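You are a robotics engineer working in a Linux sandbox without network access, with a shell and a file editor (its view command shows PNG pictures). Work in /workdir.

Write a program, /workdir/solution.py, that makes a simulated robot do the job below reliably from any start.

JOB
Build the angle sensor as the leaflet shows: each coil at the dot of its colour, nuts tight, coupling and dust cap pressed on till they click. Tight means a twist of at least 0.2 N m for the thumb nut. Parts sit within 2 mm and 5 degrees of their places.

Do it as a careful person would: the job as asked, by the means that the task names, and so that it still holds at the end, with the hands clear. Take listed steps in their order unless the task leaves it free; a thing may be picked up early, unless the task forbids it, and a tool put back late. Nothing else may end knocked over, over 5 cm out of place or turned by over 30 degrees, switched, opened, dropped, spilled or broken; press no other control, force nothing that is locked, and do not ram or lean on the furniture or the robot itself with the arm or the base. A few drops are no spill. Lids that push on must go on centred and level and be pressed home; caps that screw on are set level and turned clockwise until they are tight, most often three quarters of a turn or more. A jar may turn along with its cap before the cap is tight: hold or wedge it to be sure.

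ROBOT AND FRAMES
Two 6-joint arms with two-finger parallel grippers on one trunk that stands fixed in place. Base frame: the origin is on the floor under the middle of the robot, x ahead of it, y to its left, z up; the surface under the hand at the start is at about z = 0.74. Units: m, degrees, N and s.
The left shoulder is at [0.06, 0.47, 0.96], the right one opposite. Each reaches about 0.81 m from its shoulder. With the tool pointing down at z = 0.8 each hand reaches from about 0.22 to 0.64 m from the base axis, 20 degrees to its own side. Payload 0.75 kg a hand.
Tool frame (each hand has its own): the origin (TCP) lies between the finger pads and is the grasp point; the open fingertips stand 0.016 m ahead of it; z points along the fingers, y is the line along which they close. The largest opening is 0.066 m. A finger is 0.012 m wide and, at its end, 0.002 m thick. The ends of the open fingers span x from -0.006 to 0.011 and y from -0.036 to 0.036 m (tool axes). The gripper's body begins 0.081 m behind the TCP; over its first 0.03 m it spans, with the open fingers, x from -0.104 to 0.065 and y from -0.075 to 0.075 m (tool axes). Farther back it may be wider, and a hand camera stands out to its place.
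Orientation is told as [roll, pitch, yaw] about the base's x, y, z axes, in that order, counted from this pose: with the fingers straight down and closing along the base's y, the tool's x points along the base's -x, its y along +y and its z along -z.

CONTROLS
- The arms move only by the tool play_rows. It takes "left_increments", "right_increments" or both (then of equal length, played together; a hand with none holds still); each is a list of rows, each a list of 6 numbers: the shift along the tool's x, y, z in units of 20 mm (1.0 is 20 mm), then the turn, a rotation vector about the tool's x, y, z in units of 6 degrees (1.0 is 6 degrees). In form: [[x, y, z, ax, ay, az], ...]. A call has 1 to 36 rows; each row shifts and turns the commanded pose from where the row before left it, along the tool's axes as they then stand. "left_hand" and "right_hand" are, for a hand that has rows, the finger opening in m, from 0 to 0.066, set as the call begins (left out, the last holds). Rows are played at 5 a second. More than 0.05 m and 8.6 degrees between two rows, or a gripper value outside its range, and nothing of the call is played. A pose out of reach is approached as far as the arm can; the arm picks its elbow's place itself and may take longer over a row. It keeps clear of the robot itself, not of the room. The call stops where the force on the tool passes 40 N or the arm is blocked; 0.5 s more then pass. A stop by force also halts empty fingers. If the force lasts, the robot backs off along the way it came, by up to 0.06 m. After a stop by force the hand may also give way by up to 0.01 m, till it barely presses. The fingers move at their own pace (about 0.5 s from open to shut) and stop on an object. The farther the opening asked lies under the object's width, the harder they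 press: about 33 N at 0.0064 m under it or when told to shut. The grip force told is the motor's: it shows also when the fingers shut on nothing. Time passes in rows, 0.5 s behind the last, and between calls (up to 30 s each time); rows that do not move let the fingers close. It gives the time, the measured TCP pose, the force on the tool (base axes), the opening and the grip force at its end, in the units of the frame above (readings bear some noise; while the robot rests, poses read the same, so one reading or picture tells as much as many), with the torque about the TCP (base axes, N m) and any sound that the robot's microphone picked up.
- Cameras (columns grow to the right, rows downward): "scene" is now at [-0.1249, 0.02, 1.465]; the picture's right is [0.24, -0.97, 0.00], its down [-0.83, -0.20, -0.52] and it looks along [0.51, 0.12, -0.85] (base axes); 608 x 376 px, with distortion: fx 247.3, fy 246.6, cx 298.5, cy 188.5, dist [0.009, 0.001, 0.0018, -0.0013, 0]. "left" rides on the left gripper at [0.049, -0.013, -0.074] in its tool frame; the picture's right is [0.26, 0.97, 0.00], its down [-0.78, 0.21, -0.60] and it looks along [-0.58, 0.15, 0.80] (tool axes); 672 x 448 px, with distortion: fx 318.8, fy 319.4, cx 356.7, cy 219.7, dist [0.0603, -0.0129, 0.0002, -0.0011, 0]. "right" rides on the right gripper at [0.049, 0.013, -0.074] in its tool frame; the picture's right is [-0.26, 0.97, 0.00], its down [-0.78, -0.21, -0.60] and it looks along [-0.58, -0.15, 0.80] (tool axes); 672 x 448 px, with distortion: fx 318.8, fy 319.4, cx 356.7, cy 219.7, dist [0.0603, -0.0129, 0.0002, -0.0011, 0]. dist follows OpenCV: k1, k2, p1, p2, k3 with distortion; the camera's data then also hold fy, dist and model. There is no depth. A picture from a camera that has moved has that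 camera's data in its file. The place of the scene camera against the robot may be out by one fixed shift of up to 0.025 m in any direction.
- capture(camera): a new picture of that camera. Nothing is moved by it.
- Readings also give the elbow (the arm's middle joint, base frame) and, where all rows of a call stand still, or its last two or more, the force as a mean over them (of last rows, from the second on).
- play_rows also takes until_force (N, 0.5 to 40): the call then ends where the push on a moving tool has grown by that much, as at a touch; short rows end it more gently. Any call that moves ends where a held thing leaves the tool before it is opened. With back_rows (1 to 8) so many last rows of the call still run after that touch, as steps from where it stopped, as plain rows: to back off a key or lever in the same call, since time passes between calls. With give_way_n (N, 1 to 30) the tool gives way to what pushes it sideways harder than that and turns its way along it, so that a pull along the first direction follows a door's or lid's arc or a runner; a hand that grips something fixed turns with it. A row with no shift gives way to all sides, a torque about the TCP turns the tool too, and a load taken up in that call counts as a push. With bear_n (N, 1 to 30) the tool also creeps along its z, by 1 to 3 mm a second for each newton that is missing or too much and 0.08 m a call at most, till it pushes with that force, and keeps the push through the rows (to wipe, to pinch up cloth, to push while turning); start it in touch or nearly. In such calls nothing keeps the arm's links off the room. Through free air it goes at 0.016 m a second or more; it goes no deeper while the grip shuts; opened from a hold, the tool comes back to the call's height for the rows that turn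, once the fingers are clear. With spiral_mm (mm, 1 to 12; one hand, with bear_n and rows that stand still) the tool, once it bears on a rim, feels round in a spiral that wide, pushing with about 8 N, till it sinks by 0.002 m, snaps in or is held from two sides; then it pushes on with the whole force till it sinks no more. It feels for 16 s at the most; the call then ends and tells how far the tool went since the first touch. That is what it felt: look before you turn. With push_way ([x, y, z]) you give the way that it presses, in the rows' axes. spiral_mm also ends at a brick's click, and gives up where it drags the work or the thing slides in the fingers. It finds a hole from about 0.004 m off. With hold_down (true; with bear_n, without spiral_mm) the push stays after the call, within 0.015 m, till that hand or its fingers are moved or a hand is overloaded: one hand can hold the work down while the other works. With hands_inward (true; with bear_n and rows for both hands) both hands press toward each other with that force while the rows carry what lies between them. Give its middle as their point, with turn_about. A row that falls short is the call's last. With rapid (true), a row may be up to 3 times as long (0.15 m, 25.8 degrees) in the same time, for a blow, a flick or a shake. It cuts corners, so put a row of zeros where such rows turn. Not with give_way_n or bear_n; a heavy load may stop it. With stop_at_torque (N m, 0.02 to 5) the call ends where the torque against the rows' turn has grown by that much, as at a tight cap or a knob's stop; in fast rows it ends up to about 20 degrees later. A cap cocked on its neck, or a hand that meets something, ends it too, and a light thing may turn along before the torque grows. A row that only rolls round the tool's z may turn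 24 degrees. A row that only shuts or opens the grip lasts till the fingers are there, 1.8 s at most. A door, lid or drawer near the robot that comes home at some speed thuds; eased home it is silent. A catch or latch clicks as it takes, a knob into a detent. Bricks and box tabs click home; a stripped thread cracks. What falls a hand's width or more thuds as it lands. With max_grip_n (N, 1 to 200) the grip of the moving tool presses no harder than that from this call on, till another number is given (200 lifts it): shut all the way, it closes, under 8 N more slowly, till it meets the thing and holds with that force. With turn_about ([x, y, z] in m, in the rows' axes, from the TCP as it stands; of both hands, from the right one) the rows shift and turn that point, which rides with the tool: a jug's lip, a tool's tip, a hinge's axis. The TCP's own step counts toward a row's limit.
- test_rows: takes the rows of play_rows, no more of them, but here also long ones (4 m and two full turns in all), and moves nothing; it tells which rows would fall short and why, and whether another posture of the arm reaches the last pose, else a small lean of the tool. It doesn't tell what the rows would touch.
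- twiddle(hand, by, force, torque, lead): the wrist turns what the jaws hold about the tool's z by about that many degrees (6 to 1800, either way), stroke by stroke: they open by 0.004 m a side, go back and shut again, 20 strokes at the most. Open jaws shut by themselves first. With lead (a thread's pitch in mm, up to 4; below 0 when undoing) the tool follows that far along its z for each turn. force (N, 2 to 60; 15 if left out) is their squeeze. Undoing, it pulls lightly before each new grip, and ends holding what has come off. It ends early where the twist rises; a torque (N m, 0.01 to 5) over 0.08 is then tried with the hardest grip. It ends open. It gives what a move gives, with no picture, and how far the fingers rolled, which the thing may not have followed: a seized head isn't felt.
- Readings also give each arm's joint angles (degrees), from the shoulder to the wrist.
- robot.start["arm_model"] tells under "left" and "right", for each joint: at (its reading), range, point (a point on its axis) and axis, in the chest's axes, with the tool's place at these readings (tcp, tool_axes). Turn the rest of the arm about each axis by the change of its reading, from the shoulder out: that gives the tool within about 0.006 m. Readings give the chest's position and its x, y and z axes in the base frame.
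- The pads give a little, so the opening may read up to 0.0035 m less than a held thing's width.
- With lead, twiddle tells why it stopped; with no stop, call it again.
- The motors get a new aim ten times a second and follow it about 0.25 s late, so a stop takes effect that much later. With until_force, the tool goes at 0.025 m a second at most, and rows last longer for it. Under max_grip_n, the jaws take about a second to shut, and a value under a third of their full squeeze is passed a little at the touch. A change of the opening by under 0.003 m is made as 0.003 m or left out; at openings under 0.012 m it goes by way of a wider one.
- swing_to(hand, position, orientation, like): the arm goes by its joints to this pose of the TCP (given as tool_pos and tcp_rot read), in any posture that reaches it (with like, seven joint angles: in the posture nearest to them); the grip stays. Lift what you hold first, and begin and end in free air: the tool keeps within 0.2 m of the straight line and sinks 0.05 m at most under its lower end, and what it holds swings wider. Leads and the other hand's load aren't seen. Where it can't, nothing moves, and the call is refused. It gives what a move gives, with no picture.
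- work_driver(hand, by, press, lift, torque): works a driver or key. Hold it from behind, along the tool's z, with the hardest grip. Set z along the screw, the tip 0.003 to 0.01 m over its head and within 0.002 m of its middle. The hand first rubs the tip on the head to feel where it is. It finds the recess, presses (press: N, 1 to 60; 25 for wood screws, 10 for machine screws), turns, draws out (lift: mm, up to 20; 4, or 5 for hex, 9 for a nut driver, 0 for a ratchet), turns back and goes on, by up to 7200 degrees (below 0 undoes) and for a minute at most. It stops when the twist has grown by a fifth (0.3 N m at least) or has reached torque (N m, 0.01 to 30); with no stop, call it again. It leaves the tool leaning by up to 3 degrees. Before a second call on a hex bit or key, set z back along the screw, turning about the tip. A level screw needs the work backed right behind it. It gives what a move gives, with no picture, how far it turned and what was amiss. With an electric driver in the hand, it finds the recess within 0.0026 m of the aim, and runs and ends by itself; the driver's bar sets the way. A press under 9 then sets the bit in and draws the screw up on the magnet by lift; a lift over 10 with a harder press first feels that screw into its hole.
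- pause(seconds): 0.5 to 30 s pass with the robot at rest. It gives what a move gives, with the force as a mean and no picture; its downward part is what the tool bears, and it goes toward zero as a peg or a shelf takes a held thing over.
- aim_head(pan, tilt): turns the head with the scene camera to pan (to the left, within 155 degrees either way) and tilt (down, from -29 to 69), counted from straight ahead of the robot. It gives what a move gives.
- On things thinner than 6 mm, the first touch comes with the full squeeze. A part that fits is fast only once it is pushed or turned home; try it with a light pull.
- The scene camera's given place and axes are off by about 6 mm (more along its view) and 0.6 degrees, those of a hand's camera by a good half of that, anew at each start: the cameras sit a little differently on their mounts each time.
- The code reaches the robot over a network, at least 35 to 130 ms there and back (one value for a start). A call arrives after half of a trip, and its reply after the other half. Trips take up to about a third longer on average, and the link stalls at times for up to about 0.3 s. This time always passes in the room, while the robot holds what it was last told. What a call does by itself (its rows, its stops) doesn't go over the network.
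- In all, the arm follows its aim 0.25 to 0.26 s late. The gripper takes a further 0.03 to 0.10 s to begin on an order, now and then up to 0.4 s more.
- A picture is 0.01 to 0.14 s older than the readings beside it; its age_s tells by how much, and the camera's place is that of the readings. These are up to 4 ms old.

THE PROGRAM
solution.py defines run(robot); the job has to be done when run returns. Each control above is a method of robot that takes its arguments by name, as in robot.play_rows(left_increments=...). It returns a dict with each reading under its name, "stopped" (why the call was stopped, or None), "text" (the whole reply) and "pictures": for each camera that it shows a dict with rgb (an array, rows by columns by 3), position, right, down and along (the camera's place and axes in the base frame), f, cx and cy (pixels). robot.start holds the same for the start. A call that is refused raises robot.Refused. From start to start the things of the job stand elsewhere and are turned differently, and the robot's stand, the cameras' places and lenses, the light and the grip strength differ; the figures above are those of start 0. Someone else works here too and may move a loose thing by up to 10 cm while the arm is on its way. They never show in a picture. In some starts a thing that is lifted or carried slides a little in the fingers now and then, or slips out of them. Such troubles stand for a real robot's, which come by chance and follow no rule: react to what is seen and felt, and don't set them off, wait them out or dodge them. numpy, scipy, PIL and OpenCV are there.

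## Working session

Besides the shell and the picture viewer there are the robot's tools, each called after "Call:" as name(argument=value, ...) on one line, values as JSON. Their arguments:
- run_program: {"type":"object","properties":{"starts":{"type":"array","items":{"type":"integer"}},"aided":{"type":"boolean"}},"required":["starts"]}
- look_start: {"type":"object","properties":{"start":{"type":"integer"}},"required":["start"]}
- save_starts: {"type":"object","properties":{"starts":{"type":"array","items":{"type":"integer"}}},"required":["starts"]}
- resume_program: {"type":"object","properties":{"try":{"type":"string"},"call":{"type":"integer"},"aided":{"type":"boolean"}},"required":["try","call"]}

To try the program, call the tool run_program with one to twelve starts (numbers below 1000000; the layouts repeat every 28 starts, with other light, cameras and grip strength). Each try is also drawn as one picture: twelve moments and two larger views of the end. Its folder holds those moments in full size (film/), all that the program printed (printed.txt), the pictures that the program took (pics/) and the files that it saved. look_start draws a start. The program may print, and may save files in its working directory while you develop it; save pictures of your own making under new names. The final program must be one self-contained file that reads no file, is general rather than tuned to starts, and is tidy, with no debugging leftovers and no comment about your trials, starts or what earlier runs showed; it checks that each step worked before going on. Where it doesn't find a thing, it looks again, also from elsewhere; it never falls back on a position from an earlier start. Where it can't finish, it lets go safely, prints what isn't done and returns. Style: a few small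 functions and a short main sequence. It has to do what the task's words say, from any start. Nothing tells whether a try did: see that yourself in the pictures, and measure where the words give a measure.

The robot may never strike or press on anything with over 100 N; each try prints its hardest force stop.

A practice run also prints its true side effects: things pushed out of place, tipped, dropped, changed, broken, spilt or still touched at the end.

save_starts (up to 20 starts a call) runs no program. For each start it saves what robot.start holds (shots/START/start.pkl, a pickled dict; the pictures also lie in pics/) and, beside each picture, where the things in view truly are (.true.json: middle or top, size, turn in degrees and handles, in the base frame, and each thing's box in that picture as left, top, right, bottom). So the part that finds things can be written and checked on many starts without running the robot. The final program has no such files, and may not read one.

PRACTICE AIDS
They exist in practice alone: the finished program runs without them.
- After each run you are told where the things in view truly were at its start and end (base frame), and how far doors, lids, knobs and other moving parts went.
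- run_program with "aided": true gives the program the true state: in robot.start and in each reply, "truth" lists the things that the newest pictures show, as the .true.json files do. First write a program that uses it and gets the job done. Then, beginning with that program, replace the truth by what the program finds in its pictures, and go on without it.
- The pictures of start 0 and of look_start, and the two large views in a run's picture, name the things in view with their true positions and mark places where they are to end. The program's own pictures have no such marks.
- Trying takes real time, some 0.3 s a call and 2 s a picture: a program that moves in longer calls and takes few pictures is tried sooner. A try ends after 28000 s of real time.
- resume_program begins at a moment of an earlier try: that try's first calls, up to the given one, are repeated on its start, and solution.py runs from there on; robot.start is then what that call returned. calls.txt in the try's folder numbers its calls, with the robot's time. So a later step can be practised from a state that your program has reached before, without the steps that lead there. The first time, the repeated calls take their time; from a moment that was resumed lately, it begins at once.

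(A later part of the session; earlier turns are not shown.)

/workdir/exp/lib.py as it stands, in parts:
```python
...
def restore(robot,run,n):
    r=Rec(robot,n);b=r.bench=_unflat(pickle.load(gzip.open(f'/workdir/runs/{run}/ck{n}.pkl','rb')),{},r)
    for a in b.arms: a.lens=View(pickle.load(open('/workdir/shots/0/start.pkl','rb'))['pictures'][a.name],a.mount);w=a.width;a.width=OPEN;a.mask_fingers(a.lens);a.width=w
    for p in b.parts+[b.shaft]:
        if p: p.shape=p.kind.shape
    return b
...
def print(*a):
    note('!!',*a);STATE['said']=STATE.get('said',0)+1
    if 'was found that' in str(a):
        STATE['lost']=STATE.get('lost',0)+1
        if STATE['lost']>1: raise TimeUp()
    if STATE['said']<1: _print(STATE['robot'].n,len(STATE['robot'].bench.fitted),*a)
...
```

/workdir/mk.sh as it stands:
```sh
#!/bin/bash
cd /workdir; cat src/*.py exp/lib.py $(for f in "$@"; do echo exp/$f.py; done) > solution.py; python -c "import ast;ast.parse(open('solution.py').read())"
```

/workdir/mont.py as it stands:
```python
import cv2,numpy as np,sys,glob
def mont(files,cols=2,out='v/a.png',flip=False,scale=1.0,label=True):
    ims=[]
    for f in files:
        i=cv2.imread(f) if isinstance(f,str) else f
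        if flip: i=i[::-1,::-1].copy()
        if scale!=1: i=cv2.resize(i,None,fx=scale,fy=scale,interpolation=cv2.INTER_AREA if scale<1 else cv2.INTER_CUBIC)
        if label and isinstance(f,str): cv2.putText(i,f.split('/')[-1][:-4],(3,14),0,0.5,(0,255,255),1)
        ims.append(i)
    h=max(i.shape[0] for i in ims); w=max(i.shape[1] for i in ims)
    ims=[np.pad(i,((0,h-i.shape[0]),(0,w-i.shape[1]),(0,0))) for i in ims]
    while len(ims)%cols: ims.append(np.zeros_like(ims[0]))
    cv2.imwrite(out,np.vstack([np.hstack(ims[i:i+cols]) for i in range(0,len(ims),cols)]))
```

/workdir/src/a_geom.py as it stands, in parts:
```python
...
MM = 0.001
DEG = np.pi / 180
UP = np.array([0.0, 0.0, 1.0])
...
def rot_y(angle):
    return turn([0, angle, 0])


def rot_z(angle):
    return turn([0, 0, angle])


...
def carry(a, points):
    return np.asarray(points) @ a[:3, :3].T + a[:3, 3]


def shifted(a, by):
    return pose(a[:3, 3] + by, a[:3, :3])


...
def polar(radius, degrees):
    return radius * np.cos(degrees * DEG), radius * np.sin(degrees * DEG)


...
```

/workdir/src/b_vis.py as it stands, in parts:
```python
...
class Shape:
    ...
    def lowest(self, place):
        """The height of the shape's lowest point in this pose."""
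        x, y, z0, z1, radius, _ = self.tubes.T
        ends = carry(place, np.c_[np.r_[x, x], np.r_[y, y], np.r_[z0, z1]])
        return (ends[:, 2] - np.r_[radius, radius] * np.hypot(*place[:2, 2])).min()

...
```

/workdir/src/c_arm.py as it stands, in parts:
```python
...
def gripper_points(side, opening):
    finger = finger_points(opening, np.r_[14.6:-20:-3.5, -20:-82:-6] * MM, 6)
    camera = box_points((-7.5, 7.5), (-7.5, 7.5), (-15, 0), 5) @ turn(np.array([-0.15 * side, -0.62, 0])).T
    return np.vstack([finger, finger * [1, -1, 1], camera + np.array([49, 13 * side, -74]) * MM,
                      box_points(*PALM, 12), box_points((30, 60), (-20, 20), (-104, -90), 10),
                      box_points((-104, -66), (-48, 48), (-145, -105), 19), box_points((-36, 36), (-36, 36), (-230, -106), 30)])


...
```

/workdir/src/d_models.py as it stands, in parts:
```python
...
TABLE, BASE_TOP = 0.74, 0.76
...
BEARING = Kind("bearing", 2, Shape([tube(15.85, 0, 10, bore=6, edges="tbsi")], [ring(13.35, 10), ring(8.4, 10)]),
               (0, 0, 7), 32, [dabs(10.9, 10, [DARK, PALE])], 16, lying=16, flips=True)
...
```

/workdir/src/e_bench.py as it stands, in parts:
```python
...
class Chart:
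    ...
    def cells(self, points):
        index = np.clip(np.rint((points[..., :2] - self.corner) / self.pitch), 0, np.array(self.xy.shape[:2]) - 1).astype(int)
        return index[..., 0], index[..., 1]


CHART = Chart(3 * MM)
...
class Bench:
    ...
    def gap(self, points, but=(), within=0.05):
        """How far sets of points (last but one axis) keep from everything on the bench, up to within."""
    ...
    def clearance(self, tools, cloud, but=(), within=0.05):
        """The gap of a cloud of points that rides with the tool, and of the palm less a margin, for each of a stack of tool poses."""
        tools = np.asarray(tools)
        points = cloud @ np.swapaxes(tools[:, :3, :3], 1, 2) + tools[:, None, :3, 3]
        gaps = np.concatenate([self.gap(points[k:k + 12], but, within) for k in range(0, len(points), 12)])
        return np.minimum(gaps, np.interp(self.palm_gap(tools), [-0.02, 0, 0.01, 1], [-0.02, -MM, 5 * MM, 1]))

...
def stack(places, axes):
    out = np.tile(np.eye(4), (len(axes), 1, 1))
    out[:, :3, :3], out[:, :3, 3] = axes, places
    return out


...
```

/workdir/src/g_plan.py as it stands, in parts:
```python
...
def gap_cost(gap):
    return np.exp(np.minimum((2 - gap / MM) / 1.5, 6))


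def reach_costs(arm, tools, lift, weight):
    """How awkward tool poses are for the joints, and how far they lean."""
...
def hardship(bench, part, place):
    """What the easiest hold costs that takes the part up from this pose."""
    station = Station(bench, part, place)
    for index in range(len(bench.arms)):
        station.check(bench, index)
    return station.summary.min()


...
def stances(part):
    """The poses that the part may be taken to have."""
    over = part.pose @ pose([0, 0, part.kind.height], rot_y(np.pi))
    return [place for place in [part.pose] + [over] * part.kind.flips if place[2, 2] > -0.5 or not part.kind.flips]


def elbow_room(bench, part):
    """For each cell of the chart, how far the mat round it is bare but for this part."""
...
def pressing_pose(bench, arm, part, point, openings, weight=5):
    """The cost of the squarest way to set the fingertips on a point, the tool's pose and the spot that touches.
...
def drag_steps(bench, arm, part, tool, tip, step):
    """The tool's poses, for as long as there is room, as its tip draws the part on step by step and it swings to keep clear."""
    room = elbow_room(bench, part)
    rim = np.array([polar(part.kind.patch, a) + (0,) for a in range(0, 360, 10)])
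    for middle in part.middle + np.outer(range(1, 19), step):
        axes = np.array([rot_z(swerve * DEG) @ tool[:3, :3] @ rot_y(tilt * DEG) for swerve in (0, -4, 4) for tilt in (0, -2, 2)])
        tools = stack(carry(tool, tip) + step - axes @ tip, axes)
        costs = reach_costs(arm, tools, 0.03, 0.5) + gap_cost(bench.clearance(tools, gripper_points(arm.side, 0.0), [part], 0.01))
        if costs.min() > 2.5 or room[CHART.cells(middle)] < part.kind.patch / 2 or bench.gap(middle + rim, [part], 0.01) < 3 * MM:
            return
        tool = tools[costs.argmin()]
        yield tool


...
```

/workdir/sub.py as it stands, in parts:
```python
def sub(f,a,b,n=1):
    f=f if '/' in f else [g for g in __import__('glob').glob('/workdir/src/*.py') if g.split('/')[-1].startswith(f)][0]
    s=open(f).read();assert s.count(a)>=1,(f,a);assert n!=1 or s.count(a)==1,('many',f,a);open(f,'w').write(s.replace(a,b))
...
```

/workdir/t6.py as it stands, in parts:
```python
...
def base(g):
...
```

```bash
cd /workdir && cat src/b_vis.py; cat t64.py t73.py t53.py
```

```text
# ---------------------------------------------------------------- shapes and their outlines

def tube(radius, z0, z1, at=(0, 0), bore=0.0, edges="tbs"):
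    """An upright tube in mm. edges: t top rim, b bottom rim, s sides, i and j the bore's rims."""
    return at[0] * MM, at[1] * MM, z0 * MM, z1 * MM, radius * MM, bore * MM, edges


def ring(radius, z, at=(0, 0)):
    return at[0] * MM, at[1] * MM, z * MM, radius * MM


def polygon(corners, z):
    points = [np.array([x, y, z]) * MM for x, y in corners]
    return list(zip(points, points[1:] + points[:1]))


class Shape:
    """A rigid thing made of upright tubes, with further circles and lines that show on it."""

    def __init__(self, tubes, rings=(), lines=()):
        self.pieces = list(tubes), list(rings), list(lines)
        self.tubes = np.array([t[:6] for t in tubes])
        rings, sides = list(rings), []
        for x, y, z0, z1, radius, bore, edges in tubes:
            rims = {"t": (z1, radius), "b": (z0, radius), "i": (z1, bore), "j": (z0, bore)}
            rings += [(x, y) + rims[e] for e in edges if e in rims]
            if "s" in edges:
                count = int(np.clip((z1 - z0) / (1.7 * MM), 1, 24))
                heights = z0 + (np.arange(count) + 0.5) / count * (z1 - z0)
                sides += [(x, y, z, radius, way) for z in heights for way in (-1, 1)]
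        self.sides = np.array(sides).reshape(-1, 5)
        points, ways = [], []
        for x, y, z, radius in rings:
            count = int(np.clip(radius / (0.27 * MM), 16, 110))
            a = (np.arange(count) + 0.5) / count * 2 * np.pi
            points.append(np.c_[x + radius * np.cos(a), y + radius * np.sin(a), z + 0 * a])
            ways.append(np.c_[-np.sin(a), np.cos(a), 0 * a])
        for start, end in lines:
            count = int(np.clip(np.linalg.norm(end - start) / (3.1 * MM), 3, 36))
            points.append(start + np.outer((np.arange(count) + 0.5) / count, end - start))
            ways.append(np.tile(unit(end - start), (count, 1)))
        self.points, self.ways = np.vstack(points), np.vstack(ways)
        x, y, z0, z1, radius, _ = self.tubes.T
        self.middle = np.array([0, 0, (z0.min() + z1.max()) / 2])
        self.size = np.hypot(np.hypot(x, y) + radius, np.maximum(z1 - self.middle[2], self.middle[2] - z0)).max()

    def joined(self, other, by):
        """This shape with another one set upright on it."""
        tubes, rings, lines = other.pieces
        return Shape(self.pieces[0] + [(t[0] + by[0], t[1] + by[1], t[2] + by[2], t[3] + by[2]) + t[4:] for t in tubes],
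                     self.pieces[1] + [(r[0] + by[0], r[1] + by[1], r[2] + by[2], r[3]) for r in rings],
                     self.pieces[2] + [(a + by, b + by) for a, b in lines])

    def gap(self, points):
        """The distance from each point, given in the shape's frame, to the nearest tube."""
        x, y, z0, z1, radius, _ = self.tubes.T
        side = np.hypot(points[..., 0, None] - x, points[..., 1, None] - y) - radius
        end = np.maximum(z0 - points[..., 2, None], points[..., 2, None] - z1)
        outside = np.hypot(np.maximum(side, 0), np.maximum(end, 0))
        return (outside + np.minimum(np.maximum(side, end), 0)).min(-1)

    def lowest(self, place):
        """The height of the shape's lowest point in this pose."""
        x, y, z0, z1, radius, _ = self.tubes.T
        ends = carry(place, np.c_[np.r_[x, x], np.r_[y, y], np.r_[z0, z1]])
        return (ends[:, 2] - np.r_[radius, radius] * np.hypot(*place[:2, 2])).min()

    def outline(self, eye):
        """Points on the edges as seen from eye, and the edges' directions there."""
        away = eye[:2] - self.sides[:, :2]
        radius = self.sides[:, 3]
        spread = np.arccos(np.minimum(radius / np.maximum(np.linalg.norm(away, axis=1), 1e-9), 1))
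        a = np.arctan2(away[:, 1], away[:, 0]) + self.sides[:, 4] * spread
        sides = self.sides[:, :3] + radius[:, None] * np.c_[np.cos(a), np.sin(a), 0 * a]
        return np.vstack([self.points, sides]), np.vstack([self.ways, np.tile(UP, (len(a), 1))])

    def hides(self, eye, points, grow):
        """Which points the tubes, made larger by grow, hide from eye."""
        ray = points - eye
        x, y, z0, z1, radius, bore = (c[None, :] for c in self.tubes.T)
        dx, dy, dz = (np.where(abs(c) < 1e-9, 1e-9, c)[:, None] for c in ray.T)
        low, high = (z0 - grow - eye[2]) / dz, (z1 + grow - eye[2]) / dz
        flat = dx * dx + dy * dy
        middle = ((x - eye[0]) * dx + (y - eye[1]) * dy) / flat
        miss = (x - eye[0]) ** 2 + (y - eye[1]) ** 2 - middle ** 2 * flat
        outer = np.sqrt(np.maximum((radius + grow) ** 2 - miss, 0) / flat)
        inner = np.sqrt(np.maximum(np.where(bore > 0, bore - grow, 0) ** 2 - miss, 0) / flat)
        enter = np.maximum(np.maximum(np.minimum(low, high), middle - outer), 0)
        leave = np.minimum(np.minimum(np.maximum(low, high), middle + outer), 1)
        return ((enter < leave) & ((enter < middle - inner) | (leave > middle + inner))).any(1)


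OTHER, MAT, GREEN, DARK, PALE, RED, ORANGE, YELLOW, BLUE = range(9)


def colour_classes(rgb):
    """A colour class for each pixel; brightness and the hue of green are taken relative to the table's mat."""
    hue, saturation, value = cv2.split(cv2.cvtColor(rgb / 255, cv2.COLOR_RGB2HSV))
    mat = (abs(hue - 160) < 12) & (saturation > 0.4)
    mat_hue, mat_value = (np.median(hue[mat]), np.median(value[mat])) if mat.mean() > 0.05 else (158, 0.75)
    grey = saturation < 0.27
    return np.select(
        [(value < 0.16) | grey & (value < 0.57 * mat_value), grey, abs(hue - mat_hue - 6) < 15, (hue > 95) & (hue < 160),
         (hue > 200) & (hue < 260), (hue < 12) | (hue > 335), hue < 33, hue < 75],
        [DARK, PALE, MAT, GREEN, BLUE, RED, ORANGE, YELLOW], OTHER).astype(np.uint8)


def camera_pose(picture):
    axes = np.stack([picture["right"], picture["down"], picture["along"]], 1)
    return pose(picture["position"], turn(turn_of(axes)))


class View:
    """A picture, the pose of its camera, and the part of it that the fingers leave free."""

    def __init__(self, picture, camera):
        self.rgb, self.camera = picture["rgb"], camera
        self.matrix = np.array([[picture["f"], 0, picture["cx"]], [0, picture["fy"], picture["cy"]], [0, 0, 1]])
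        self.dist = np.asarray(picture["dist"], float)
        self.free = np.zeros(self.rgb.shape[:2], np.uint8)
        self.free[3:-3, 3:-3] = 1
        smooth = cv2.GaussianBlur(self.rgb.astype(np.float32), (0, 0), 0.7)
        self.slopes = [cv2.Scharr(smooth, cv2.CV_32F, 1 - k, k).astype(np.int16) for k in (0, 1)]
        self.classes = colour_classes(smooth)

    def pixels(self, points, camera=None):
        """Where the points show; those behind the camera land outside the picture."""
        local = carry(inv(self.camera if camera is None else camera), points)
        depth = np.maximum(local[..., 2], 1e-3)
        x, y = np.clip(local[..., 0] / depth, -1.9, 1.9), np.clip(local[..., 1] / depth, -1.9, 1.9)
        k1, k2, p1, p2, _ = self.dist
        r2 = x * x + y * y
        gain = 1 + k1 * r2 + k2 * np.minimum(r2, 3) ** 2
        u = x * gain + 2 * p1 * x * y + p2 * (r2 + 2 * x * x)
        v = y * gain + p1 * (r2 + 2 * y * y) + 2 * p2 * x * y
        out = np.stack([u, v], -1) * self.matrix.diagonal()[:2] + self.matrix[:2, 2]
        return np.where(local[..., 2:] > 0.01, out, -1e3)

    def sample(self, image, pixels):
        grid = np.asarray(pixels, np.float32).reshape(len(pixels), -1, 2)
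        out = cv2.remap(image, grid, None, cv2.INTER_LINEAR)
        return out.reshape(pixels.shape[:-1] + image.shape[2:])

    def cells(self, pixels):
        u, v = np.moveaxis(np.rint(pixels).astype(int), -1, 0)
        return np.clip(v, 0, self.free.shape[0] - 1), np.clip(u, 0, self.free.shape[1] - 1)

    def shows(self, pixels):
        return self.free[self.cells(pixels)] > 0

    def colours(self, points):
        """The colour class in which each point shows, or -1 where the picture does not reach."""
        cells = self.cells(self.pixels(points))
        return np.where(self.free[cells] > 0, self.classes[cells].astype(int), -1)

    def edge_strength(self, pixels, normals):
        """How much more the colour changes across the expected edge than along it."""
        gx, gy = (self.sample(s, pixels) / np.float32(32) for s in self.slopes)
        nx, ny = normals.T[..., None, None].astype(np.float32)
        across = np.linalg.norm(gx * nx + gy * ny, axis=-1)
        along = np.linalg.norm(gx * ny - gy * nx, axis=-1)
        return np.maximum(across - along, 0)


Edges = namedtuple("Edges", "points pixels normals index")
Fit = namedtuple("Fit", "pose score count information")


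def visible_edges(view, shape, place, others=()):
    """The edges of a shape at this place that the picture should show."""
    eye = view.camera[:3, 3]
    own_eye = carry(inv(place), eye)
    points, ways = shape.outline(own_eye)
    world = carry(place, points)
    pixels = view.pixels(world)
    index = np.flatnonzero(view.shows(pixels))
    index = index[~shape.hides(own_eye, points[index], -0.15 * MM)]
    for other, other_place in others:
        back = inv(other_place)
        index = index[~other.hides(carry(back, eye), carry(back, world[index]), 0.6 * MM)]
    way = view.pixels(carry(place, points[index] + 0.2 * MM * ways[index])) - pixels[index]
    return Edges(world[index], pixels[index], unit(way[:, ::-1] * [1, -1]), index)


def find_edges(view, edges, reach):
    """For each expected edge point, the offset in pixels to the likeliest edge and its weight."""
    offsets = np.arange(-reach - 0.5, reach + 0.6, 0.5)
    strength = view.edge_strength(edges.pixels[:, None] + offsets[:, None] * edges.normals[:, None], edges.normals)
    middle = strength[:, 1:-1]
    peak = (middle >= strength[:, :-2]) & (middle > strength[:, 2:])
    merit = peak * middle / (middle + 6) * np.exp(-0.5 * (offsets[1:-1] / (0.8 * reach)) ** 2)
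    best = merit.argmax(1)
    rows = np.arange(len(best))
    a, b, c = (strength[rows, best + k] for k in range(3))
    offset = offsets[best + 1] + 0.25 * np.clip((a - c) / np.minimum(a - 2 * b + c, -1e-6), -1, 1)
    return offset, peak[rows, best] * b * b / (b * b + 25)


def edge_gains(view, edges, centre):
    """Pixels that each edge point moves across its edge per shift and per turn about centre."""
    local = carry(inv(view.camera), edges.points)
    scale = view.matrix[0, 0] / local[:, 2:]
    push = np.c_[edges.normals, -(edges.normals * local[:, :2]).sum(1) / local[:, 2]] * scale
    push = push @ view.camera[:3, :3].T
    return np.c_[push, np.cross(edges.points - centre, push)]


def fit_shape(views, shape, guess, spread, others=(), reaches=(6, 4, 3, 2, 2, 1.5), start=None):
    """Pulls a shape onto the edges in the pictures. spread is the covariance of the guess."""
    prior = np.linalg.inv(spread)
    place, information = guess if start is None else start, prior
    for reach in reaches:
        seen = [(view, visible_edges(view, shape, place, others)) for view in views]
        found = [find_edges(view, edges, reach) + (edge_gains(view, edges, place[:3, 3]),)
                 for view, edges in seen if len(edges.index) >= 8]
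        if not found:
            return Fit(guess, 0.0, 0, prior)
        offset, weight, gains = (np.concatenate(column) for column in zip(*found))
        drift, step = step_between(guess, place), np.zeros(6)
        for width in (0.7 * reach, 0.4 * reach, 0.3 * reach):
            trust = weight / (1 + ((offset - gains @ step) / width) ** 2) ** 2
            trust *= 0.5 / max(0.3 * reach, 0.5) ** 2
            information = prior + gains.T @ (trust[:, None] * gains)
            step = np.linalg.solve(information, gains.T @ (trust * offset) - prior @ drift)
        place = nudged(place, step)
    score = np.mean(weight / (1 + ((offset - gains @ step) / 0.8) ** 4))
    return Fit(place, score, len(offset), information)


def likely_shifts(view, edges, reach, count):
    """The shifts of the picture, within reach pixels, at which the edges fit best."""
    stride = max(1.0, reach / 22)
    line = np.arange(-reach, reach + 0.1, stride)
    shifts = np.stack(np.meshgrid(line, line), -1).reshape(-1, 2)
    pick = np.linspace(0, len(edges.index) - 1, min(len(edges.index), 120)).astype(int)
    strength = view.edge_strength(edges.pixels[pick, None] + shifts, edges.normals[pick])
    merit = (strength / (strength + 4)).mean(0).reshape(len(line), -1)
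    peaks = np.flatnonzero(merit == cv2.dilate(merit, np.ones((5, 5))))
    return shifts[peaks[np.argsort(-merit.ravel()[peaks])[:count]]]


def search_shape(view, shape, guess, spread, others=(), reach=20, count=3, reaches=(4, 3, 2, 2, 1.5)):
    """As fit_shape, from a guess that may be out by up to reach pixels."""
    edges = visible_edges(view, shape, guess, others)
    if len(edges.index) < 8:
        return Fit(guess, 0.0, 0, np.linalg.inv(spread))
    gains = edge_gains(view, edges, guess[:3, 3])
    solve = np.linalg.solve(np.linalg.inv(spread) + gains.T @ gains, gains.T)
    fits = [fit_shape([view], shape, guess, spread, others, reaches, nudged(guess, solve @ (edges.normals @ shift)))
            for shift in likely_shifts(view, edges, reach, count)]
    return max(fits, key=lambda fit: fit.score * min(1, fit.count / (0.7 * len(edges.index))))


def spread_of(shift_mm, turn_deg, axes=np.eye(3), lever=np.zeros(3)):
    """Covariance of a pose that may shift along and turn about these axes; lever leads from the pivot to it."""
    frame = np.kron(np.eye(2), axes)
    frame[:3, 3:] = np.cross(lever, np.eye(3)) @ axes
    sigma = np.r_[np.broadcast_to(shift_mm, 3) * MM, np.broadcast_to(turn_deg, 3) * DEG]
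    return frame @ np.diag(sigma ** 2) @ frame.T
from t53 import *
import re,time,os,dev
dev.note=note
seen=set()
for d in sorted(glob.glob('runs/0[56][0378]_*'))[::-1]:
    run=os.path.basename(d);lay=int(run.split('start')[1])%28
    cks=sorted(int(re.findall(r'ck(\d+)',f)[0]) for f in glob.glob(f'runs/{run}/ck*'))
    if not cks or (lay in seen and lay!=10): continue
    seen.add(lay)
    b=restore(R,run,cks[0])
    for p in [p for p in b.parts if p.kind is BEARING]:
        p.pose=shifted(p.pose,max(TABLE-MM-p.shape.lowest(p.pose),0)*UP);t=time.time();now=hardship(b,p,stances(p)[0])
        if now<2.5: continue
        ways = {arm: pressing_pose(b, arm, p, p.middle + MM * UP, (0.0, 0.0), 0.5) for arm in b.arms}
        arm = min(ways, key=lambda a: ways[a][0]);cost,tool,tip=ways[arm]
        w,then=drag_way(b,arm,p,tool,tip);by=None if w is None else carry(w[-1],tip)-carry(tool,tip)
        print(run,lay,cks[0],p.middle,round(now,1),arm.name,round(cost,1),int(np.arccos(-tool[2, 2]) / DEG),round(np.arctan2(tool[1,2],tool[0,2])/DEG),by is not None and by/MM,then,round(time.time()-t,1))
from t53 import *
import re,time,os,dev
dev.note=note
for run,n in(('060_start150',80),('060_start122',82),('058_start99',84),('058_start88',82),('058_start110',85)):
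    b=restore(R,run,n);p=max((p for p in b.parts if p.kind is BEARING and p.middle[1]<.2),key=lambda p:p.middle[0])
    st=Station(b,p,stances(p)[0]);st.check(b,0);st.check(b,1);i=np.unravel_index(st.costs.argmin(),st.costs.shape);T=st.tools[i[1:]]
    print(run,(p.middle-b.base[:3,3])/MM,'direct',st.costs[i].round(1),'reach',st.reach[i].round(1),'tilt',TILTS[i[1]]/DEG,'palm',b.palm_gap(T[None])/MM,'all',b.clearance(T[None],gripper_points(-1,.04),[p])/MM)
    arm=b.arms[0];cost,tool,tip=pressing_pose(b, arm, p, p.middle + MM * UP, (0.0, 0.0), 0.5)
    room=elbow_room(b,p);rim = p.middle + [polar(p.kind.patch, a) + (0,) for a in range(0, 360, 10)]
    for dist in(.012,.03):
      out=[]
      for h in range(0,360,30):
        steps=np.linspace(0,np.r_[polar(dist,h),0],4)[1:];tools=np.array([shifted(tool,s) for s in steps])
        out.append('%d:[r%d g%d j%d c%d h%.1f]'%(h,room[CHART.cells(p.middle+steps)].min()/MM,b.gap(rim+steps[:,None],[p],.01).min()/MM,arm.room(tools).min()/DEG,b.clearance(tools,gripper_points(-1,0.),[p],.01).min()/MM,min(99,hardship(b,p,shifted(p.pose,steps[-1])))))
      print('  ',dist,*out)
from dev import *
exec(open('exp/lib.py').read());print=_print
def note(*a): pass
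def log(*a,**k): pass
class R: start=None;Refused=None
def views_of(run,lo,hi,tag='survey'):
    L=pickle.load(open(f'runs/{run}/log.pkl','rb'));V=[]
    for d in L['log']:
        if lo<=d['n']<=hi and d['tag']==tag and 'pic' in d:
            p=dict(d['pic']);p['rgb']=cv2.imdecode(p['rgb'],1);v=View(p,d['camera']);v.free=cv2.imdecode(d['free'],0);v.n=d['n'];V.append(v)
    return V
if __name__=='__main__':
    run='050_start15';b=restore(R,run,88);V=views_of(run,0,88)
    sh=colour_shares(V,TABLE+.012)
    print(patches(sh,BOARD,b.top))
    for xy in patches(sh,BOARD,b.top)[:3]: print(recognise(V,BOARD,xy,TABLE,[(b.sensor,b.base)]))
    bv=best_views(V,np.array([.37,-.164,.75]),.072)
    pal=np.array([[128,128,128],[150,255,100],[0,100,0],[0,0,0],[255,255,255],[0,0,255],[0,128,255],[0,255,255],[255,0,0]],np.uint8)
    cv2.imwrite('v/a.png',cv2.resize(np.vstack([np.hstack([v.rgb[...,::-1] for v in bv]),np.hstack([pal[v.classes] for v in bv])]),None,fx=.66,fy=.66,interpolation=cv2.INTER_AREA))
    for v in bv:
        hsv=cv2.cvtColor(cv2.GaussianBlur(v.rgb.astype(np.float32),(0,0),.7)/255,cv2.COLOR_RGB2HSV)
        for r,z in((25,.752),(50,.752),(100,.74)):
            P=np.array([np.r_[np.add(polar(r*MM,a),(.37,-.164)),z] for a in range(0,360,10)]);print(v.n,r,np.percentile(hsv[v.cells(v.pixels(P))],[20,50,80],axis=0).T.ravel())
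```

```bash
cd /workdir && cat exp/lib.py exp/full.py exp/first.py exp/res.py; cat exp/res.txt; cat sm.sh nt.sh; cat final.py; cat sub.py
```

```text
import pickle, time, sys
DEBUG=[];CALLS=[];LINES=[];STATE=dict(robot=None,t0=time.process_time(),real=time.time());LIMIT=135
class TimeUp(BaseException): pass
def log(tag,view,arm,**k):
    if not any(d.get('id')==id(view) and d['n']==STATE['robot'].n for d in DEBUG[-3:]):
        k['pic']=dict(rgb=cv2.imencode('.jpg',view.rgb,[cv2.IMWRITE_JPEG_QUALITY,98,cv2.IMWRITE_JPEG_SAMPLING_FACTOR,cv2.IMWRITE_JPEG_SAMPLING_FACTOR_444])[1],f=view.matrix[0,0],fy=view.matrix[1,1],cx=view.matrix[0,2],cy=view.matrix[1,2],dist=view.dist)
        k['free']=cv2.imencode('.png',view.free)[1]
    if k.get('fit') is not None: k['fit']=tuple(k['fit'])
    b=STATE['robot'].bench
    DEBUG.append(dict(k,tag=tag,id=id(view),n=STATE['robot'].n,camera=view.camera,read=getattr(view,'read_joints',None),h=arm and arm.name,w=arm and arm.width,fitted=len(b.fitted)))
def dump(bench,name='log.pkl'):
    pickle.dump(dict(calls=CALLS,log=DEBUG,base=bench.base,arms={a.name:dict(offsets=a.offsets,mount=a.mount,nominal=a.nominal_mount) for a in bench.arms}),open(name,'wb'))
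def note(*a):
    r=STATE['robot']
    line=' '.join(str(np.round(x,1).tolist() if isinstance(x,np.ndarray) else round(float(x),2) if isinstance(x,float) else x) for x in a).replace(', ',',')
    open('notes.txt','a').write('%d %s\n'%(r.n if r else 0,line))
UNITS=np.array([MM,MM,MM,DEG,DEG,DEG])
def note_trace():
    import traceback
    if not isinstance(sys.exc_info()[1],Mishap): note('!! TRACE',traceback.format_exc())
def note_fit(tag,fit,a,b): note(tag,float(fit.score),fit.count,step_between(a,b)/UNITS)
def note_part(part,score): note('found',part.kind.name,float(score),part.middle/MM,int(np.arccos(np.clip(part.pose[2,2],-1,1))/DEG))
def note_peck(f,count,got,gate): note(' peck',count,np.r_[got[:2]@f.sight[:2],got[:2]@np.cross(UP,f.sight)[:2]]/MM,round(got[2]/DEG,1),'dz',round((f.height()-gate)/MM,1))
def last_truth():
    t=[c['reply'].get('truth') for c in CALLS[-2:] if c['reply'].get('truth')]
    return t[-1] if t else []
TNAME={'circuit board':'round circuit board','bearing':'ball bearing','coupling':'shaft coupling'}
def true_of(bench,part,base):
    T=last_truth();h=[t for t in T if 'housing' in t['name']];name='coil' if 'coil' in part.kind.name else TNAME.get(part.kind.name,part.kind.name)
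    if h: STATE['housing']=np.array(h[0]['centre'])-[0,0,.025]
    STATE['housing']=np.array([.02+round((bench.base[0,3]-.02)/.05)*.05,round(bench.base[1,3]/.05)*.05,BASE_TOP])
    mine=part.middle-base[:3,3];c=[(np.array(t['centre'])-STATE['housing']-mine,t) for t in T if t['name']==name]
    return min(c,key=lambda c:np.linalg.norm(c[0])) if c else None
def note_truth(bench,grip,base):
    c=true_of(bench,grip.part,base)
    if c: note('  true-mine',c[0]/MM,'tilt',c[1].get('tilt'),round(float(np.arccos(min(1,abs(grip.part.pose[2,2])))/DEG),1))
def note_seated(bench,part,seated,free,home):
    c=true_of(bench,Part(part.kind,home),bench.base)
    note('SEATED?',float(seated.score),seated.count,step_between(home,seated.pose)/UNITS,'free',float(free.score),free.count,step_between(home,free.pose)/UNITS,'true',c and c[0]/MM,c and c[1].get('tilt'))
def note_stroke(f,done,stopped):
    r=CALLS[-1]['reply'];note(' stroke',round(done/DEG),f.miss()[0]/MM,'tq',round(float(f.arm.twist),2),nut_truth(f))
class Rec:
    def __init__(s,robot,n=0): s.robot,s.start,s.Refused,s.n,s.bench,s.clock=robot,robot.start,robot.Refused,n,None,0;STATE['robot']=s
    def __getattr__(s,name):
        def call(**k):
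            if time.time()-STATE['real']>LIMIT*60: raise TimeUp()
            r=getattr(s.robot,name)(**k);s.n+=1;s.clock=r.get('clock') or s.clock
            CALLS.append(dict(n=s.n,name=name,args={a:b for a,b in k.items() if 'increments' not in a},reply={a:b for a,b in r.items() if a not in('pictures','text')},
                arms={a.name:dict(command=a.command,goal=a.goal-a.offsets,way=a.way.copy(),rows=len(k[a.name+'_increments'])) for a in (s.bench.arms if s.bench else []) if a.name+'_increments' in k}))
            for t in r.get('truth') or []:
                if 'housing' in t['name']: STATE['housing']=np.array(t['centre'])-[0,0,.025]
            return r
        return call
def _flat(o,memo):
    if isinstance(o,Rec): return ('@robot',)
    if isinstance(o,Kind): return ('@kind',o.name)
    if isinstance(o,View): return None
    if isinstance(o,dict): return {k:_flat(v,memo) for k,v in o.items() if k!='pictures'}
    if isinstance(o,tuple) and hasattr(o,'_fields'): return ('@nt',type(o).__name__,[_flat(v,memo) for v in o])
    if isinstance(o,(list,tuple)): return type(o)(_flat(v,memo) for v in o)
    if type(o).__name__ in globals() and type(o) is globals()[type(o).__name__] and hasattr(o,'__dict__') and type(o).__module__==Part.__module__:
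        if id(o) in memo: return ('@ref',id(o))
        memo[id(o)]=1;return ('@obj',type(o).__name__,id(o),_flat(o.__dict__,memo))
    return o
def _unflat(o,memo,robot):
    if isinstance(o,tuple) and o and isinstance(o[0],str) and o[0][:1]=='@':
        if o[0]=='@robot': return robot
        if o[0]=='@kind': return {k.name:k for k in KINDS}[o[1]]
        if o[0]=='@nt': return globals()[o[1]](*[_unflat(v,memo,robot) for v in o[2]])
        if o[0]=='@ref': return memo[o[1]]
        c=globals()[o[1]];x=memo[o[2]]=c.__new__(c);x.__dict__.update(_unflat(o[3],memo,robot));return x
    if isinstance(o,dict): return {k:_unflat(v,memo,robot) for k,v in o.items()}
    if isinstance(o,(list,tuple)): return type(o)(_unflat(v,memo,robot) for v in o)
    return o
import gzip
def checkpoint(bench):
    r=bench.robot;pickle.dump(_flat(bench,{}),gzip.open(f'ck{r.n}.pkl','wb',1))
def restore(robot,run,n):
    r=Rec(robot,n);b=r.bench=_unflat(pickle.load(gzip.open(f'/workdir/runs/{run}/ck{n}.pkl','rb')),{},r)
    for a in b.arms: a.lens=View(pickle.load(open('/workdir/shots/0/start.pkl','rb'))['pictures'][a.name],a.mount);w=a.width;a.width=OPEN;a.mask_fingers(a.lens);a.width=w
    for p in b.parts+[b.shaft]:
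        if p: p.shape=p.kind.shape
    return b
def recorded(robot):
    r=Rec(robot);r.bench=Bench(r);return r.bench
_print=print
def print(*a):
    note('!!',*a);STATE['said']=STATE.get('said',0)+1
    if 'was found that' in str(a):
        STATE['lost']=STATE.get('lost',0)+1
        if STATE['lost']>1: raise TimeUp()
    if STATE['said']<1: _print(STATE['robot'].n,len(STATE['robot'].bench.fitted),*a)
def build(bench,upto=99):
    try:
        for k,seat in enumerate(seats(bench)[:upto]):
            if k<len(bench.fitted): continue
            checkpoint(bench);note('=====',k,seat.kind.name,'t',round(bench.robot.clock),'cpu',round(time.process_time()-STATE['t0']),'rss',rss())
            if not persist(bench,install,seat): _print('FAILED',k,seat.kind.name);break
        checkpoint(bench)
        persist(bench,clear_hands,tries=3)
    except TimeUp: _print('TIME UP')
    finally: dump(bench);_print('fitted',len(bench.fitted),'cpu',round(time.process_time()-STATE['t0']),'rss',rss())
def nut_truth(f):
    c=carry(f.bench.base,f.seat.pose[:3,3]);T=[t for t in last_truth() if 'nut' in t['name'] and np.linalg.norm(np.array(t['centre'])-c)<.025]
    return (T[0]['centre'][2],T[0]['yaw'],T[0]['tilt']) if T else ''
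def rss():
def run(robot):
    bench=recorded(robot)
    try: persist(bench,look_round,tries=3);note('sightings',[sum(s[0] is a for s in bench.sightings) for a in bench.arms])
    finally: dump(bench)
    build(bench)
def run(robot):
    bench=recorded(robot)
    try: persist(bench,look_round,tries=3);note('sightings',[sum(s[0] is a for s in bench.sightings) for a in bench.arms])
    finally: dump(bench)
    build(bench,1)
def run(robot):
    import glob
    best=[]
    for line in open('/workdir/exp/res.txt').read().strip().split('\n'):
        run_,n,upto=line.split()
        bench=restore(robot,run_,int(n))
        best.append((sum(np.linalg.norm(a.reading[:3,3]-robot.start[a.name+'_tool_pos']) for a in bench.arms),line))
    run_,n,upto=min(best)[1].split()
    if min(best)[0]>0.002: _print('MISMATCH',min(best))
    bench=restore(robot,run_,int(n));build(bench,int(upto))
053_start35 88 1
053_start16 87 1
050_start4 86 1
053_start10 84 1
#!/bin/bash
# sm.sh RUN : summary of troubles
for d in /workdir/runs/$1_*; do echo "== $(basename $d) $(( ($(stat -c %Y $d/printed.txt) - $(stat -c %Y $d/solution.py))/60 )) min: $(grep ===== $d/notes.txt | awk '{if(p)printf "%d ",$1-p;p=$1}')"; awk '/=====/{k=$3} /!!/{n=$1;$1="";$2="";s=k":"$0; c[s]++; if(c[s]==1){o[++m]=s;f[s]=n}} END{for(i=1;i<=m;i++)print "   ",f[o[i]],c[o[i]]"x",o[i]}' $d/notes.txt | sed 's/Trying again: //' | cut -c1-90; done
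#!/bin/bash
# nt.sh run from to
awk -v a=${2:-0} -v b=${3:-99999} '$1>=a && $1<=b' /workdir/runs/$1/notes.txt | cut -c1-${W:-170}
import ast,glob,re
s=''.join(open(f).read() for f in sorted(glob.glob('/workdir/src/*.py')))
s=''.join(l for l in s.splitlines(True) if not re.match(r'\s+(log|note|note_\w+)\(',l))
ast.parse(s);open('/workdir/solution.py','w').write(s);print(len(s.splitlines()),'lines; longest',max(map(len,s.splitlines())))
def sub(f,a,b,n=1):
    f=f if '/' in f else [g for g in __import__('glob').glob('/workdir/src/*.py') if g.split('/')[-1].startswith(f)][0]
    s=open(f).read();assert s.count(a)>=1,(f,a);assert n!=1 or s.count(a)==1,('many',f,a);open(f,'w').write(s.replace(a,b))
def between(f,a,b,new):
    f=[g for g in __import__('glob').glob('/workdir/src/*.py') if g.split('/')[-1].startswith(f)][0]
    s=open(f).read();i=s.index(a);j=s.index(b,i) if b else len(s);open(f,'w').write(s[:i]+new+s[j:])
```

```bash
cd /workdir && cat > t74.py <<'EOF'
from t53 import *
import re,time,os,dev
dev.note=note
for run,n in(('060_start150',80),('060_start122',82)):
    b=restore(R,run,n);p=max((p for p in b.parts if p.kind is BEARING and p.middle[1]<.2),key=lambda p:p.middle[0])
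    p.pose=shifted(p.pose,max(TABLE-MM-p.shape.lowest(p.pose),0)*UP)
    arm=b.arms[0];cost,tool0,tip=pressing_pose(b, arm, p, p.middle + MM * UP, (0.0, 0.0), 0.5)
    print(run,p.middle,b.base[:3,3],cost,hardship(b,p,stances(p)[0]))
    room=elbow_room(b,p);rim = np.array([polar(p.kind.patch, a) + (0,) for a in range(0, 360, 10)])
    for h in range(0,360,24):
        step=np.r_[polar(4*MM,h),0];tool=tool0;out=[]
        for middle in p.middle+np.outer(range(1,9),step):
            axes = np.array([rot_z(swerve * DEG) @ tool[:3, :3] @ rot_y(tilt * DEG) for swerve in (0, -4, 4) for tilt in (0, -2, 2)])
            tools = stack(carry(tool, tip) + step - axes @ tip, axes)
            r=reach_costs(arm, tools, 0.03, 0.5);g= gap_cost(b.clearance(tools, gripper_points(arm.side, 0.0), [p], 0.01));k=(r+g).argmin()
            tool=tools[k]
            out.append('%.1f+%.1f r%d g%d'%(r[k],g[k],room[CHART.cells(middle)]/MM,b.gap(middle+rim,[p],.01)/MM))
        print(h,' | '.join(out),'h',round(float(hardship(b,p,shifted(p.pose,4*step))),1),round(float(hardship(b,p,shifted(p.pose,8*step))),1))
EOF
python t74.py
```

```text
060_start150 [0.63 0.07 0.75] [0.52 0.1  0.76] 2.332921135348517 8.344717
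0 0.6+2.5 r14 g5 | 0.6+5.8 r12 g5 | 0.8+6.8 r10 g5 | 1.3+4.9 r8 g5 | 1.7+7.9 r9 g5 | 7.0+15.6 r10 g5 | 1.9+193.6 r14 g5 | 1.7+403.4 r17 g5 h 1000.0 1000.0
24 0.6+1.6 r16 g5 | 0.6+4.5 r14 g5 | 0.7+1.6 r16 g5 | 1.0+0.9 r15 g5 | 1.2+0.8 r18 g5 | 1.5+1.3 r19 g5 | 1.8+1.7 r22 g5 | 1.4+5.6 r20 g5 h 10.0 1000.0
48 0.5+1.2 r19 g5 | 0.6+2.2 r19 g5 | 0.9+3.7 r19 g5 | 0.5+0.8 r22 g5 | 0.6+0.3 r24 g5 | 0.7+0.2 r26 g5 | 0.7+0.2 r22 g5 | 0.7+0.1 r19 g5 h 6.0 7.7
72 0.5+0.8 r19 g5 | 0.6+1.4 r23 g5 | 0.4+3.6 r23 g5 | 0.4+1.7 r26 g5 | 0.9+2.2 r28 g5 | 0.6+2.9 r34 g5 | 0.4+0.1 r33 g5 | 0.3+0.0 r30 g5 h 2.5 2.4
96 0.4+1.8 r21 g5 | 0.6+1.5 r25 g5 | 0.8+1.5 r27 g5 | 0.8+1.7 r29 g5 | 0.6+3.0 r30 g5 | 0.7+3.2 r30 g5 | 0.3+3.9 r30 g5 | 0.3+3.9 r27 g5 h 1.9 1.2
120 0.5+1.4 r21 g5 | 0.7+2.7 r25 g5 | 0.7+1.9 r24 g5 | 0.5+7.2 r24 g5 | 0.6+5.4 r20 g5 | 0.5+4.7 r17 g5 | 0.4+6.3 r17 g-6 | 0.4+4.3 r15 g-6 h 1.7 1.8
144 0.5+1.1 r23 g5 | 0.5+2.4 r24 g5 | 0.4+4.5 r20 g5 | 0.5+3.6 r17 g5 | 0.5+4.1 r15 g-6 | 0.5+8.8 r12 g-6 | 0.4+19.0 r8 g-6 | 0.4+47.9 r6 g-6 h 2.4 1000.0
168 0.6+2.1 r22 g5 | 0.5+2.2 r24 g5 | 0.5+2.7 r20 g5 | 0.5+5.4 r15 g-6 | 0.5+5.3 r12 g-6 | 0.3+11.4 r8 g-6 | 0.3+36.3 r3 g-6 | 0.2+132.9 r0 g-6 h 11.9 1000.0
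192 0.6+1.6 r22 g5 | 0.6+3.1 r24 g5 | 0.6+5.1 r20 g5 | 0.4+3.0 r15 g-6 | 0.4+4.2 r12 g-6 | 0.3+11.4 r8 g-6 | 0.3+36.3 r3 g-6 | 0.2+132.9 r0 g-6 h 1000.0 1000.0
216 0.6+1.1 r22 g5 | 0.8+1.2 r24 g5 | 1.2+1.1 r20 g5 | 1.5+1.4 r17 g5 | 0.9+5.6 r15 g-6 | 0.9+0.9 r12 g-6 | 0.7+8.3 r8 g-6 | 0.6+30.4 r6 g-6 h 6.9 1000.0
240 0.6+1.1 r19 g5 | 0.9+1.1 r21 g5 | 1.3+1.3 r24 g5 | 1.2+2.1 r24 g5 | 0.8+4.9 r20 g5 | 1.1+7.2 r17 g5 | 1.1+14.8 r17 g-6 | 1.9+31.4 r15 g-6 h 11.6 1000.0
264 0.7+1.3 r19 g5 | 0.7+2.7 r17 g5 | 1.1+4.4 r18 g5 | 1.8+8.2 r19 g5 | 6.9+27.4 r21 g5 | 6.8+109.6 r23 g5 | 1.6+403.4 r25 g5 | 1.2+403.4 r27 g5 h 1000.0 1000.0
288 0.6+2.2 r16 g5 | 0.8+4.4 r15 g5 | 1.4+10.7 r12 g5 | 1.7+44.8 r13 g5 | 7.0+237.5 r12 g5 | 1.6+403.4 r17 g5 | 1.5+403.4 r19 g5 | 1.4+403.4 r22 g5 h 1000.0 1000.0
312 0.6+2.4 r16 g5 | 0.9+5.9 r12 g5 | 1.7+8.5 r8 g5 | 6.7+43.5 r6 g5 | 1.8+403.4 r6 g5 | 1.6+403.4 r8 g5 | 1.6+403.4 r12 g5 | 6.9+84.7 r16 g5 h 1000.0 1000.0
336 0.6+2.1 r13 g5 | 1.0+5.9 r10 g5 | 1.8+4.2 r6 g5 | 6.6+10.6 r4 g5 | 2.0+167.7 r3 g5 | 1.8+403.4 r6 g5 | 1.7+403.4 r9 g5 | 1.8+237.9 r12 g5 h 1000.0 1000.0
060_start122 [0.64 0.07 0.74] [0.52 0.1  0.76] 3.127933697542619 7.2708545
0 0.6+3.7 r35 g4 | 0.7+6.9 r39 g4 | 1.1+4.5 r40 g4 | 1.4+7.2 r37 g4 | 1.8+14.5 r35 g4 | 6.9+29.1 r32 g4 | 2.0+364.9 r30 g4 | 1.8+403.4 r29 g4 h 1000.0 1000.0
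24 0.6+2.3 r35 g4 | 0.6+4.2 r39 g4 | 0.7+2.4 r40 g4 | 1.1+1.3 r34 g4 | 1.3+1.2 r31 g4 | 1.6+2.0 r27 g4 | 1.8+2.3 r23 g4 | 1.4+6.3 r19 g4 h 7.8 1000.0
48 0.7+1.4 r35 g4 | 0.9+2.6 r39 g4 | 1.4+3.9 r39 g4 | 0.6+1.1 r35 g4 | 0.7+0.4 r32 g4 | 0.7+0.3 r28 g4 | 0.7+0.3 r23 g4 | 0.8+0.2 r19 g4 h 3.4 10.6
72 0.5+1.1 r33 g4 | 0.6+1.4 r35 g4 | 0.4+2.2 r35 g4 | 0.4+1.3 r35 g4 | 0.4+2.4 r35 g4 | 0.4+0.1 r35 g4 | 0.4+0.1 r31 g4 | 0.4+0.1 r30 g4 h 2.3 2.6
96 0.5+1.5 r33 g4 | 0.7+1.4 r33 g4 | 1.3+1.4 r30 g4 | 6.8+1.8 r30 g4 | 1.4+2.6 r30 g4 | 0.6+4.3 r30 g4 | 0.6+3.9 r30 g4 | 0.3+4.5 r30 g4 h 2.4 1.7
120 0.5+2.1 r30 g4 | 0.6+2.8 r27 g4 | 0.5+2.4 r27 g4 | 0.4+3.2 r24 g4 | 0.4+4.3 r20 g4 | 0.3+4.2 r20 g4 | 0.3+5.8 r17 g4 | 0.3+5.9 r15 g-7 h 1.9 1.8
144 0.5+0.8 r30 g4 | 0.4+2.1 r27 g4 | 0.5+3.7 r24 g4 | 0.5+4.6 r17 g4 | 0.6+5.6 r15 g-7 | 0.7+7.3 r12 g-7 | 0.7+10.7 r8 g-7 | 0.6+23.2 r6 g-7 h 2.1 1000.0
168 0.5+2.4 r27 g4 | 0.5+1.2 r24 g4 | 0.5+3.3 r20 g4 | 0.5+5.9 r17 g-7 | 0.5+5.0 r12 g-7 | 0.4+16.5 r8 g-7 | 0.3+48.6 r6 g-7 | 0.3+165.8 r0 g-7 h 5.3 1000.0
192 0.6+1.8 r27 g4 | 0.6+1.8 r24 g4 | 0.8+3.3 r20 g4 | 0.7+4.7 r17 g-7 | 0.5+2.2 r12 g-7 | 0.4+11.9 r8 g-7 | 0.3+40.6 r6 g-7 | 0.3+159.7 r0 g-7 h 9.3 1000.0
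216 0.6+1.0 r30 g4 | 0.8+1.0 r27 g4 | 1.3+1.0 r24 g4 | 1.7+1.7 r17 g4 | 1.2+4.6 r15 g-7 | 0.7+1.6 r12 g-7 | 1.2+4.0 r8 g-7 | 1.3+11.9 r6 g-7 h 8.1 1000.0
240 0.7+1.3 r30 g4 | 0.9+1.3 r27 g4 | 1.3+1.5 r27 g4 | 1.2+2.4 r24 g4 | 1.3+6.0 r20 g4 | 1.2+12.1 r20 g4 | 6.9+20.6 r17 g4 | 2.0+54.0 r15 g-7 h 6.4 1000.0
264 0.7+1.5 r33 g4 | 0.8+3.9 r33 g4 | 1.1+6.3 r30 g4 | 2.0+9.0 r30 g4 | 6.7+49.2 r30 g4 | 6.7+198.0 r30 g4 | 1.7+403.4 r28 g4 | 1.3+403.4 r28 g4 h 1000.0 1000.0
288 0.8+3.1 r33 g4 | 0.9+6.4 r35 g4 | 1.5+15.7 r35 g4 | 1.8+81.5 r35 g4 | 1.4+403.4 r39 g4 | 1.3+403.4 r38 g4 | 1.2+403.4 r41 g4 | 6.7+253.7 r40 g4 h 1000.0 1000.0
312 0.7+3.5 r35 g4 | 1.0+9.3 r39 g4 | 1.9+15.3 r39 g4 | 6.6+79.2 r41 g4 | 1.9+403.4 r45 g4 | 1.7+403.4 r48 g4 | 1.7+403.4 r50 g4 | 6.9+54.0 r53 g4 h 1000.0 1000.0
336 0.7+3.0 r35 g4 | 1.0+5.5 r39 g4 | 1.9+4.8 r41 g4 | 6.6+13.5 r42 g4 | 7.1+203.2 r43 g4 | 1.9+403.4 r41 g4 | 1.8+403.4 r42 g4 | 1.9+126.7 r44 g4 h 1000.0 1000.0
```

```bash
cd /workdir && cat > ed.py <<'EOF'
from sub import *
sub('g',"for swerve in (0, -4, 4) for tilt in (0, -2, 2)])","\n                         for swerve in (0, -3, 3, -6, 6) for tilt in (0, -2, 2)])")
sub('g',"rot_y(tilt * DEG) \n","rot_y(tilt * DEG)\n")
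sub('g',"if costs.min() > 2.5 or room","if costs.min() > 4 or room")
EOF
python ed.py && cat dev.py | head -20 && python t64.py
```

```text
import pickle,sys,glob,time
for _f in sorted(glob.glob('/workdir/src/*.py')): exec(compile(open(_f).read(),_f,'exec'))
from mont import mont
np.set_printoptions(precision=2,suppress=True,linewidth=200)
def campose(p):
    U,_,V=np.linalg.svd(np.stack([p['right'],p['down'],p['along']],1)); return pose(p['position'],U@V)
def darkmask(v):
    d=(v.smooth.max(2)<62).astype(np.uint8); d=cv2.morphologyEx(d,cv2.MORPH_OPEN,np.ones((5,5)))
    n,lab=cv2.connectedComponents(d); m=np.isin(lab,[l for l in set(lab[330,[5,100,570,666]])|set(lab[440,[60,150,560,620]]) if l])
    v.free&=1-cv2.dilate(m.astype(np.uint8),np.ones((7,7)))
def draw(v,items,s=2,crop=None,others=()):
    im=cv2.resize(v.rgb[...,::-1],None,fx=s,fy=s,interpolation=cv2.INTER_CUBIC)
    allp=[]
    for sh,T in items:
        e=visible_edges(v,sh,T,[o for o in list(items)+list(others) if o[1] is not T])
        allp.append(e.pixels)
        for p in e.pixels: cv2.circle(im,tuple(np.rint(((p+.5)*s-.5)*16).astype(int)),14,(255,0,255),-1,cv2.LINE_AA,4)
    if crop:
        P=np.vstack(allp); c=(P.min(0)+P.max(0))/2*s if len(P) else np.array([300,200])*s
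        im=cv2.getRectSubPix(im,(crop,crop) if np.isscalar(crop) else crop,tuple(map(float,np.rint(c))))
060_start150 10 80 [0.63 0.07 0.75] 8.3 left 2.3 50 -52 [-7.11 67.63  0.  ] 1.1635839 10.1
060_start122 10 82 [0.64 0.07 0.74] 7.3 left 3.1 50 -52 [-7.11 67.63  0.  ] 1.3353443 9.8
058_start99 15 84 [ 0.37 -0.23  0.74] 2.7 right 4.7 5 -38 False inf 4.6
058_start91 7 82 [ 0.65 -0.05  0.74] 4.3 right 1.0 50 45 [-21.01 -64.67   0.  ] 1.2581463 10.8
058_start88 4 82 [0.65 0.11 0.74] 9.8 left 4.5 35 -22 [-24.    41.57   0.  ] 0.94336444 15.2
058_start100 16 87 [0.66 0.06 0.74] 1000.0 left 2.0 50 -38 [-24.    41.57   0.  ] 2.0029764 8.3
053_start10 10 84 [0.63 0.07 0.75] 6.9 left 2.1 50 -67 [-3.34 31.82  0.  ] 1.1771634 11.6
```

```bash
cd /workdir && ./mk.sh first
```

```text
(no output)
```

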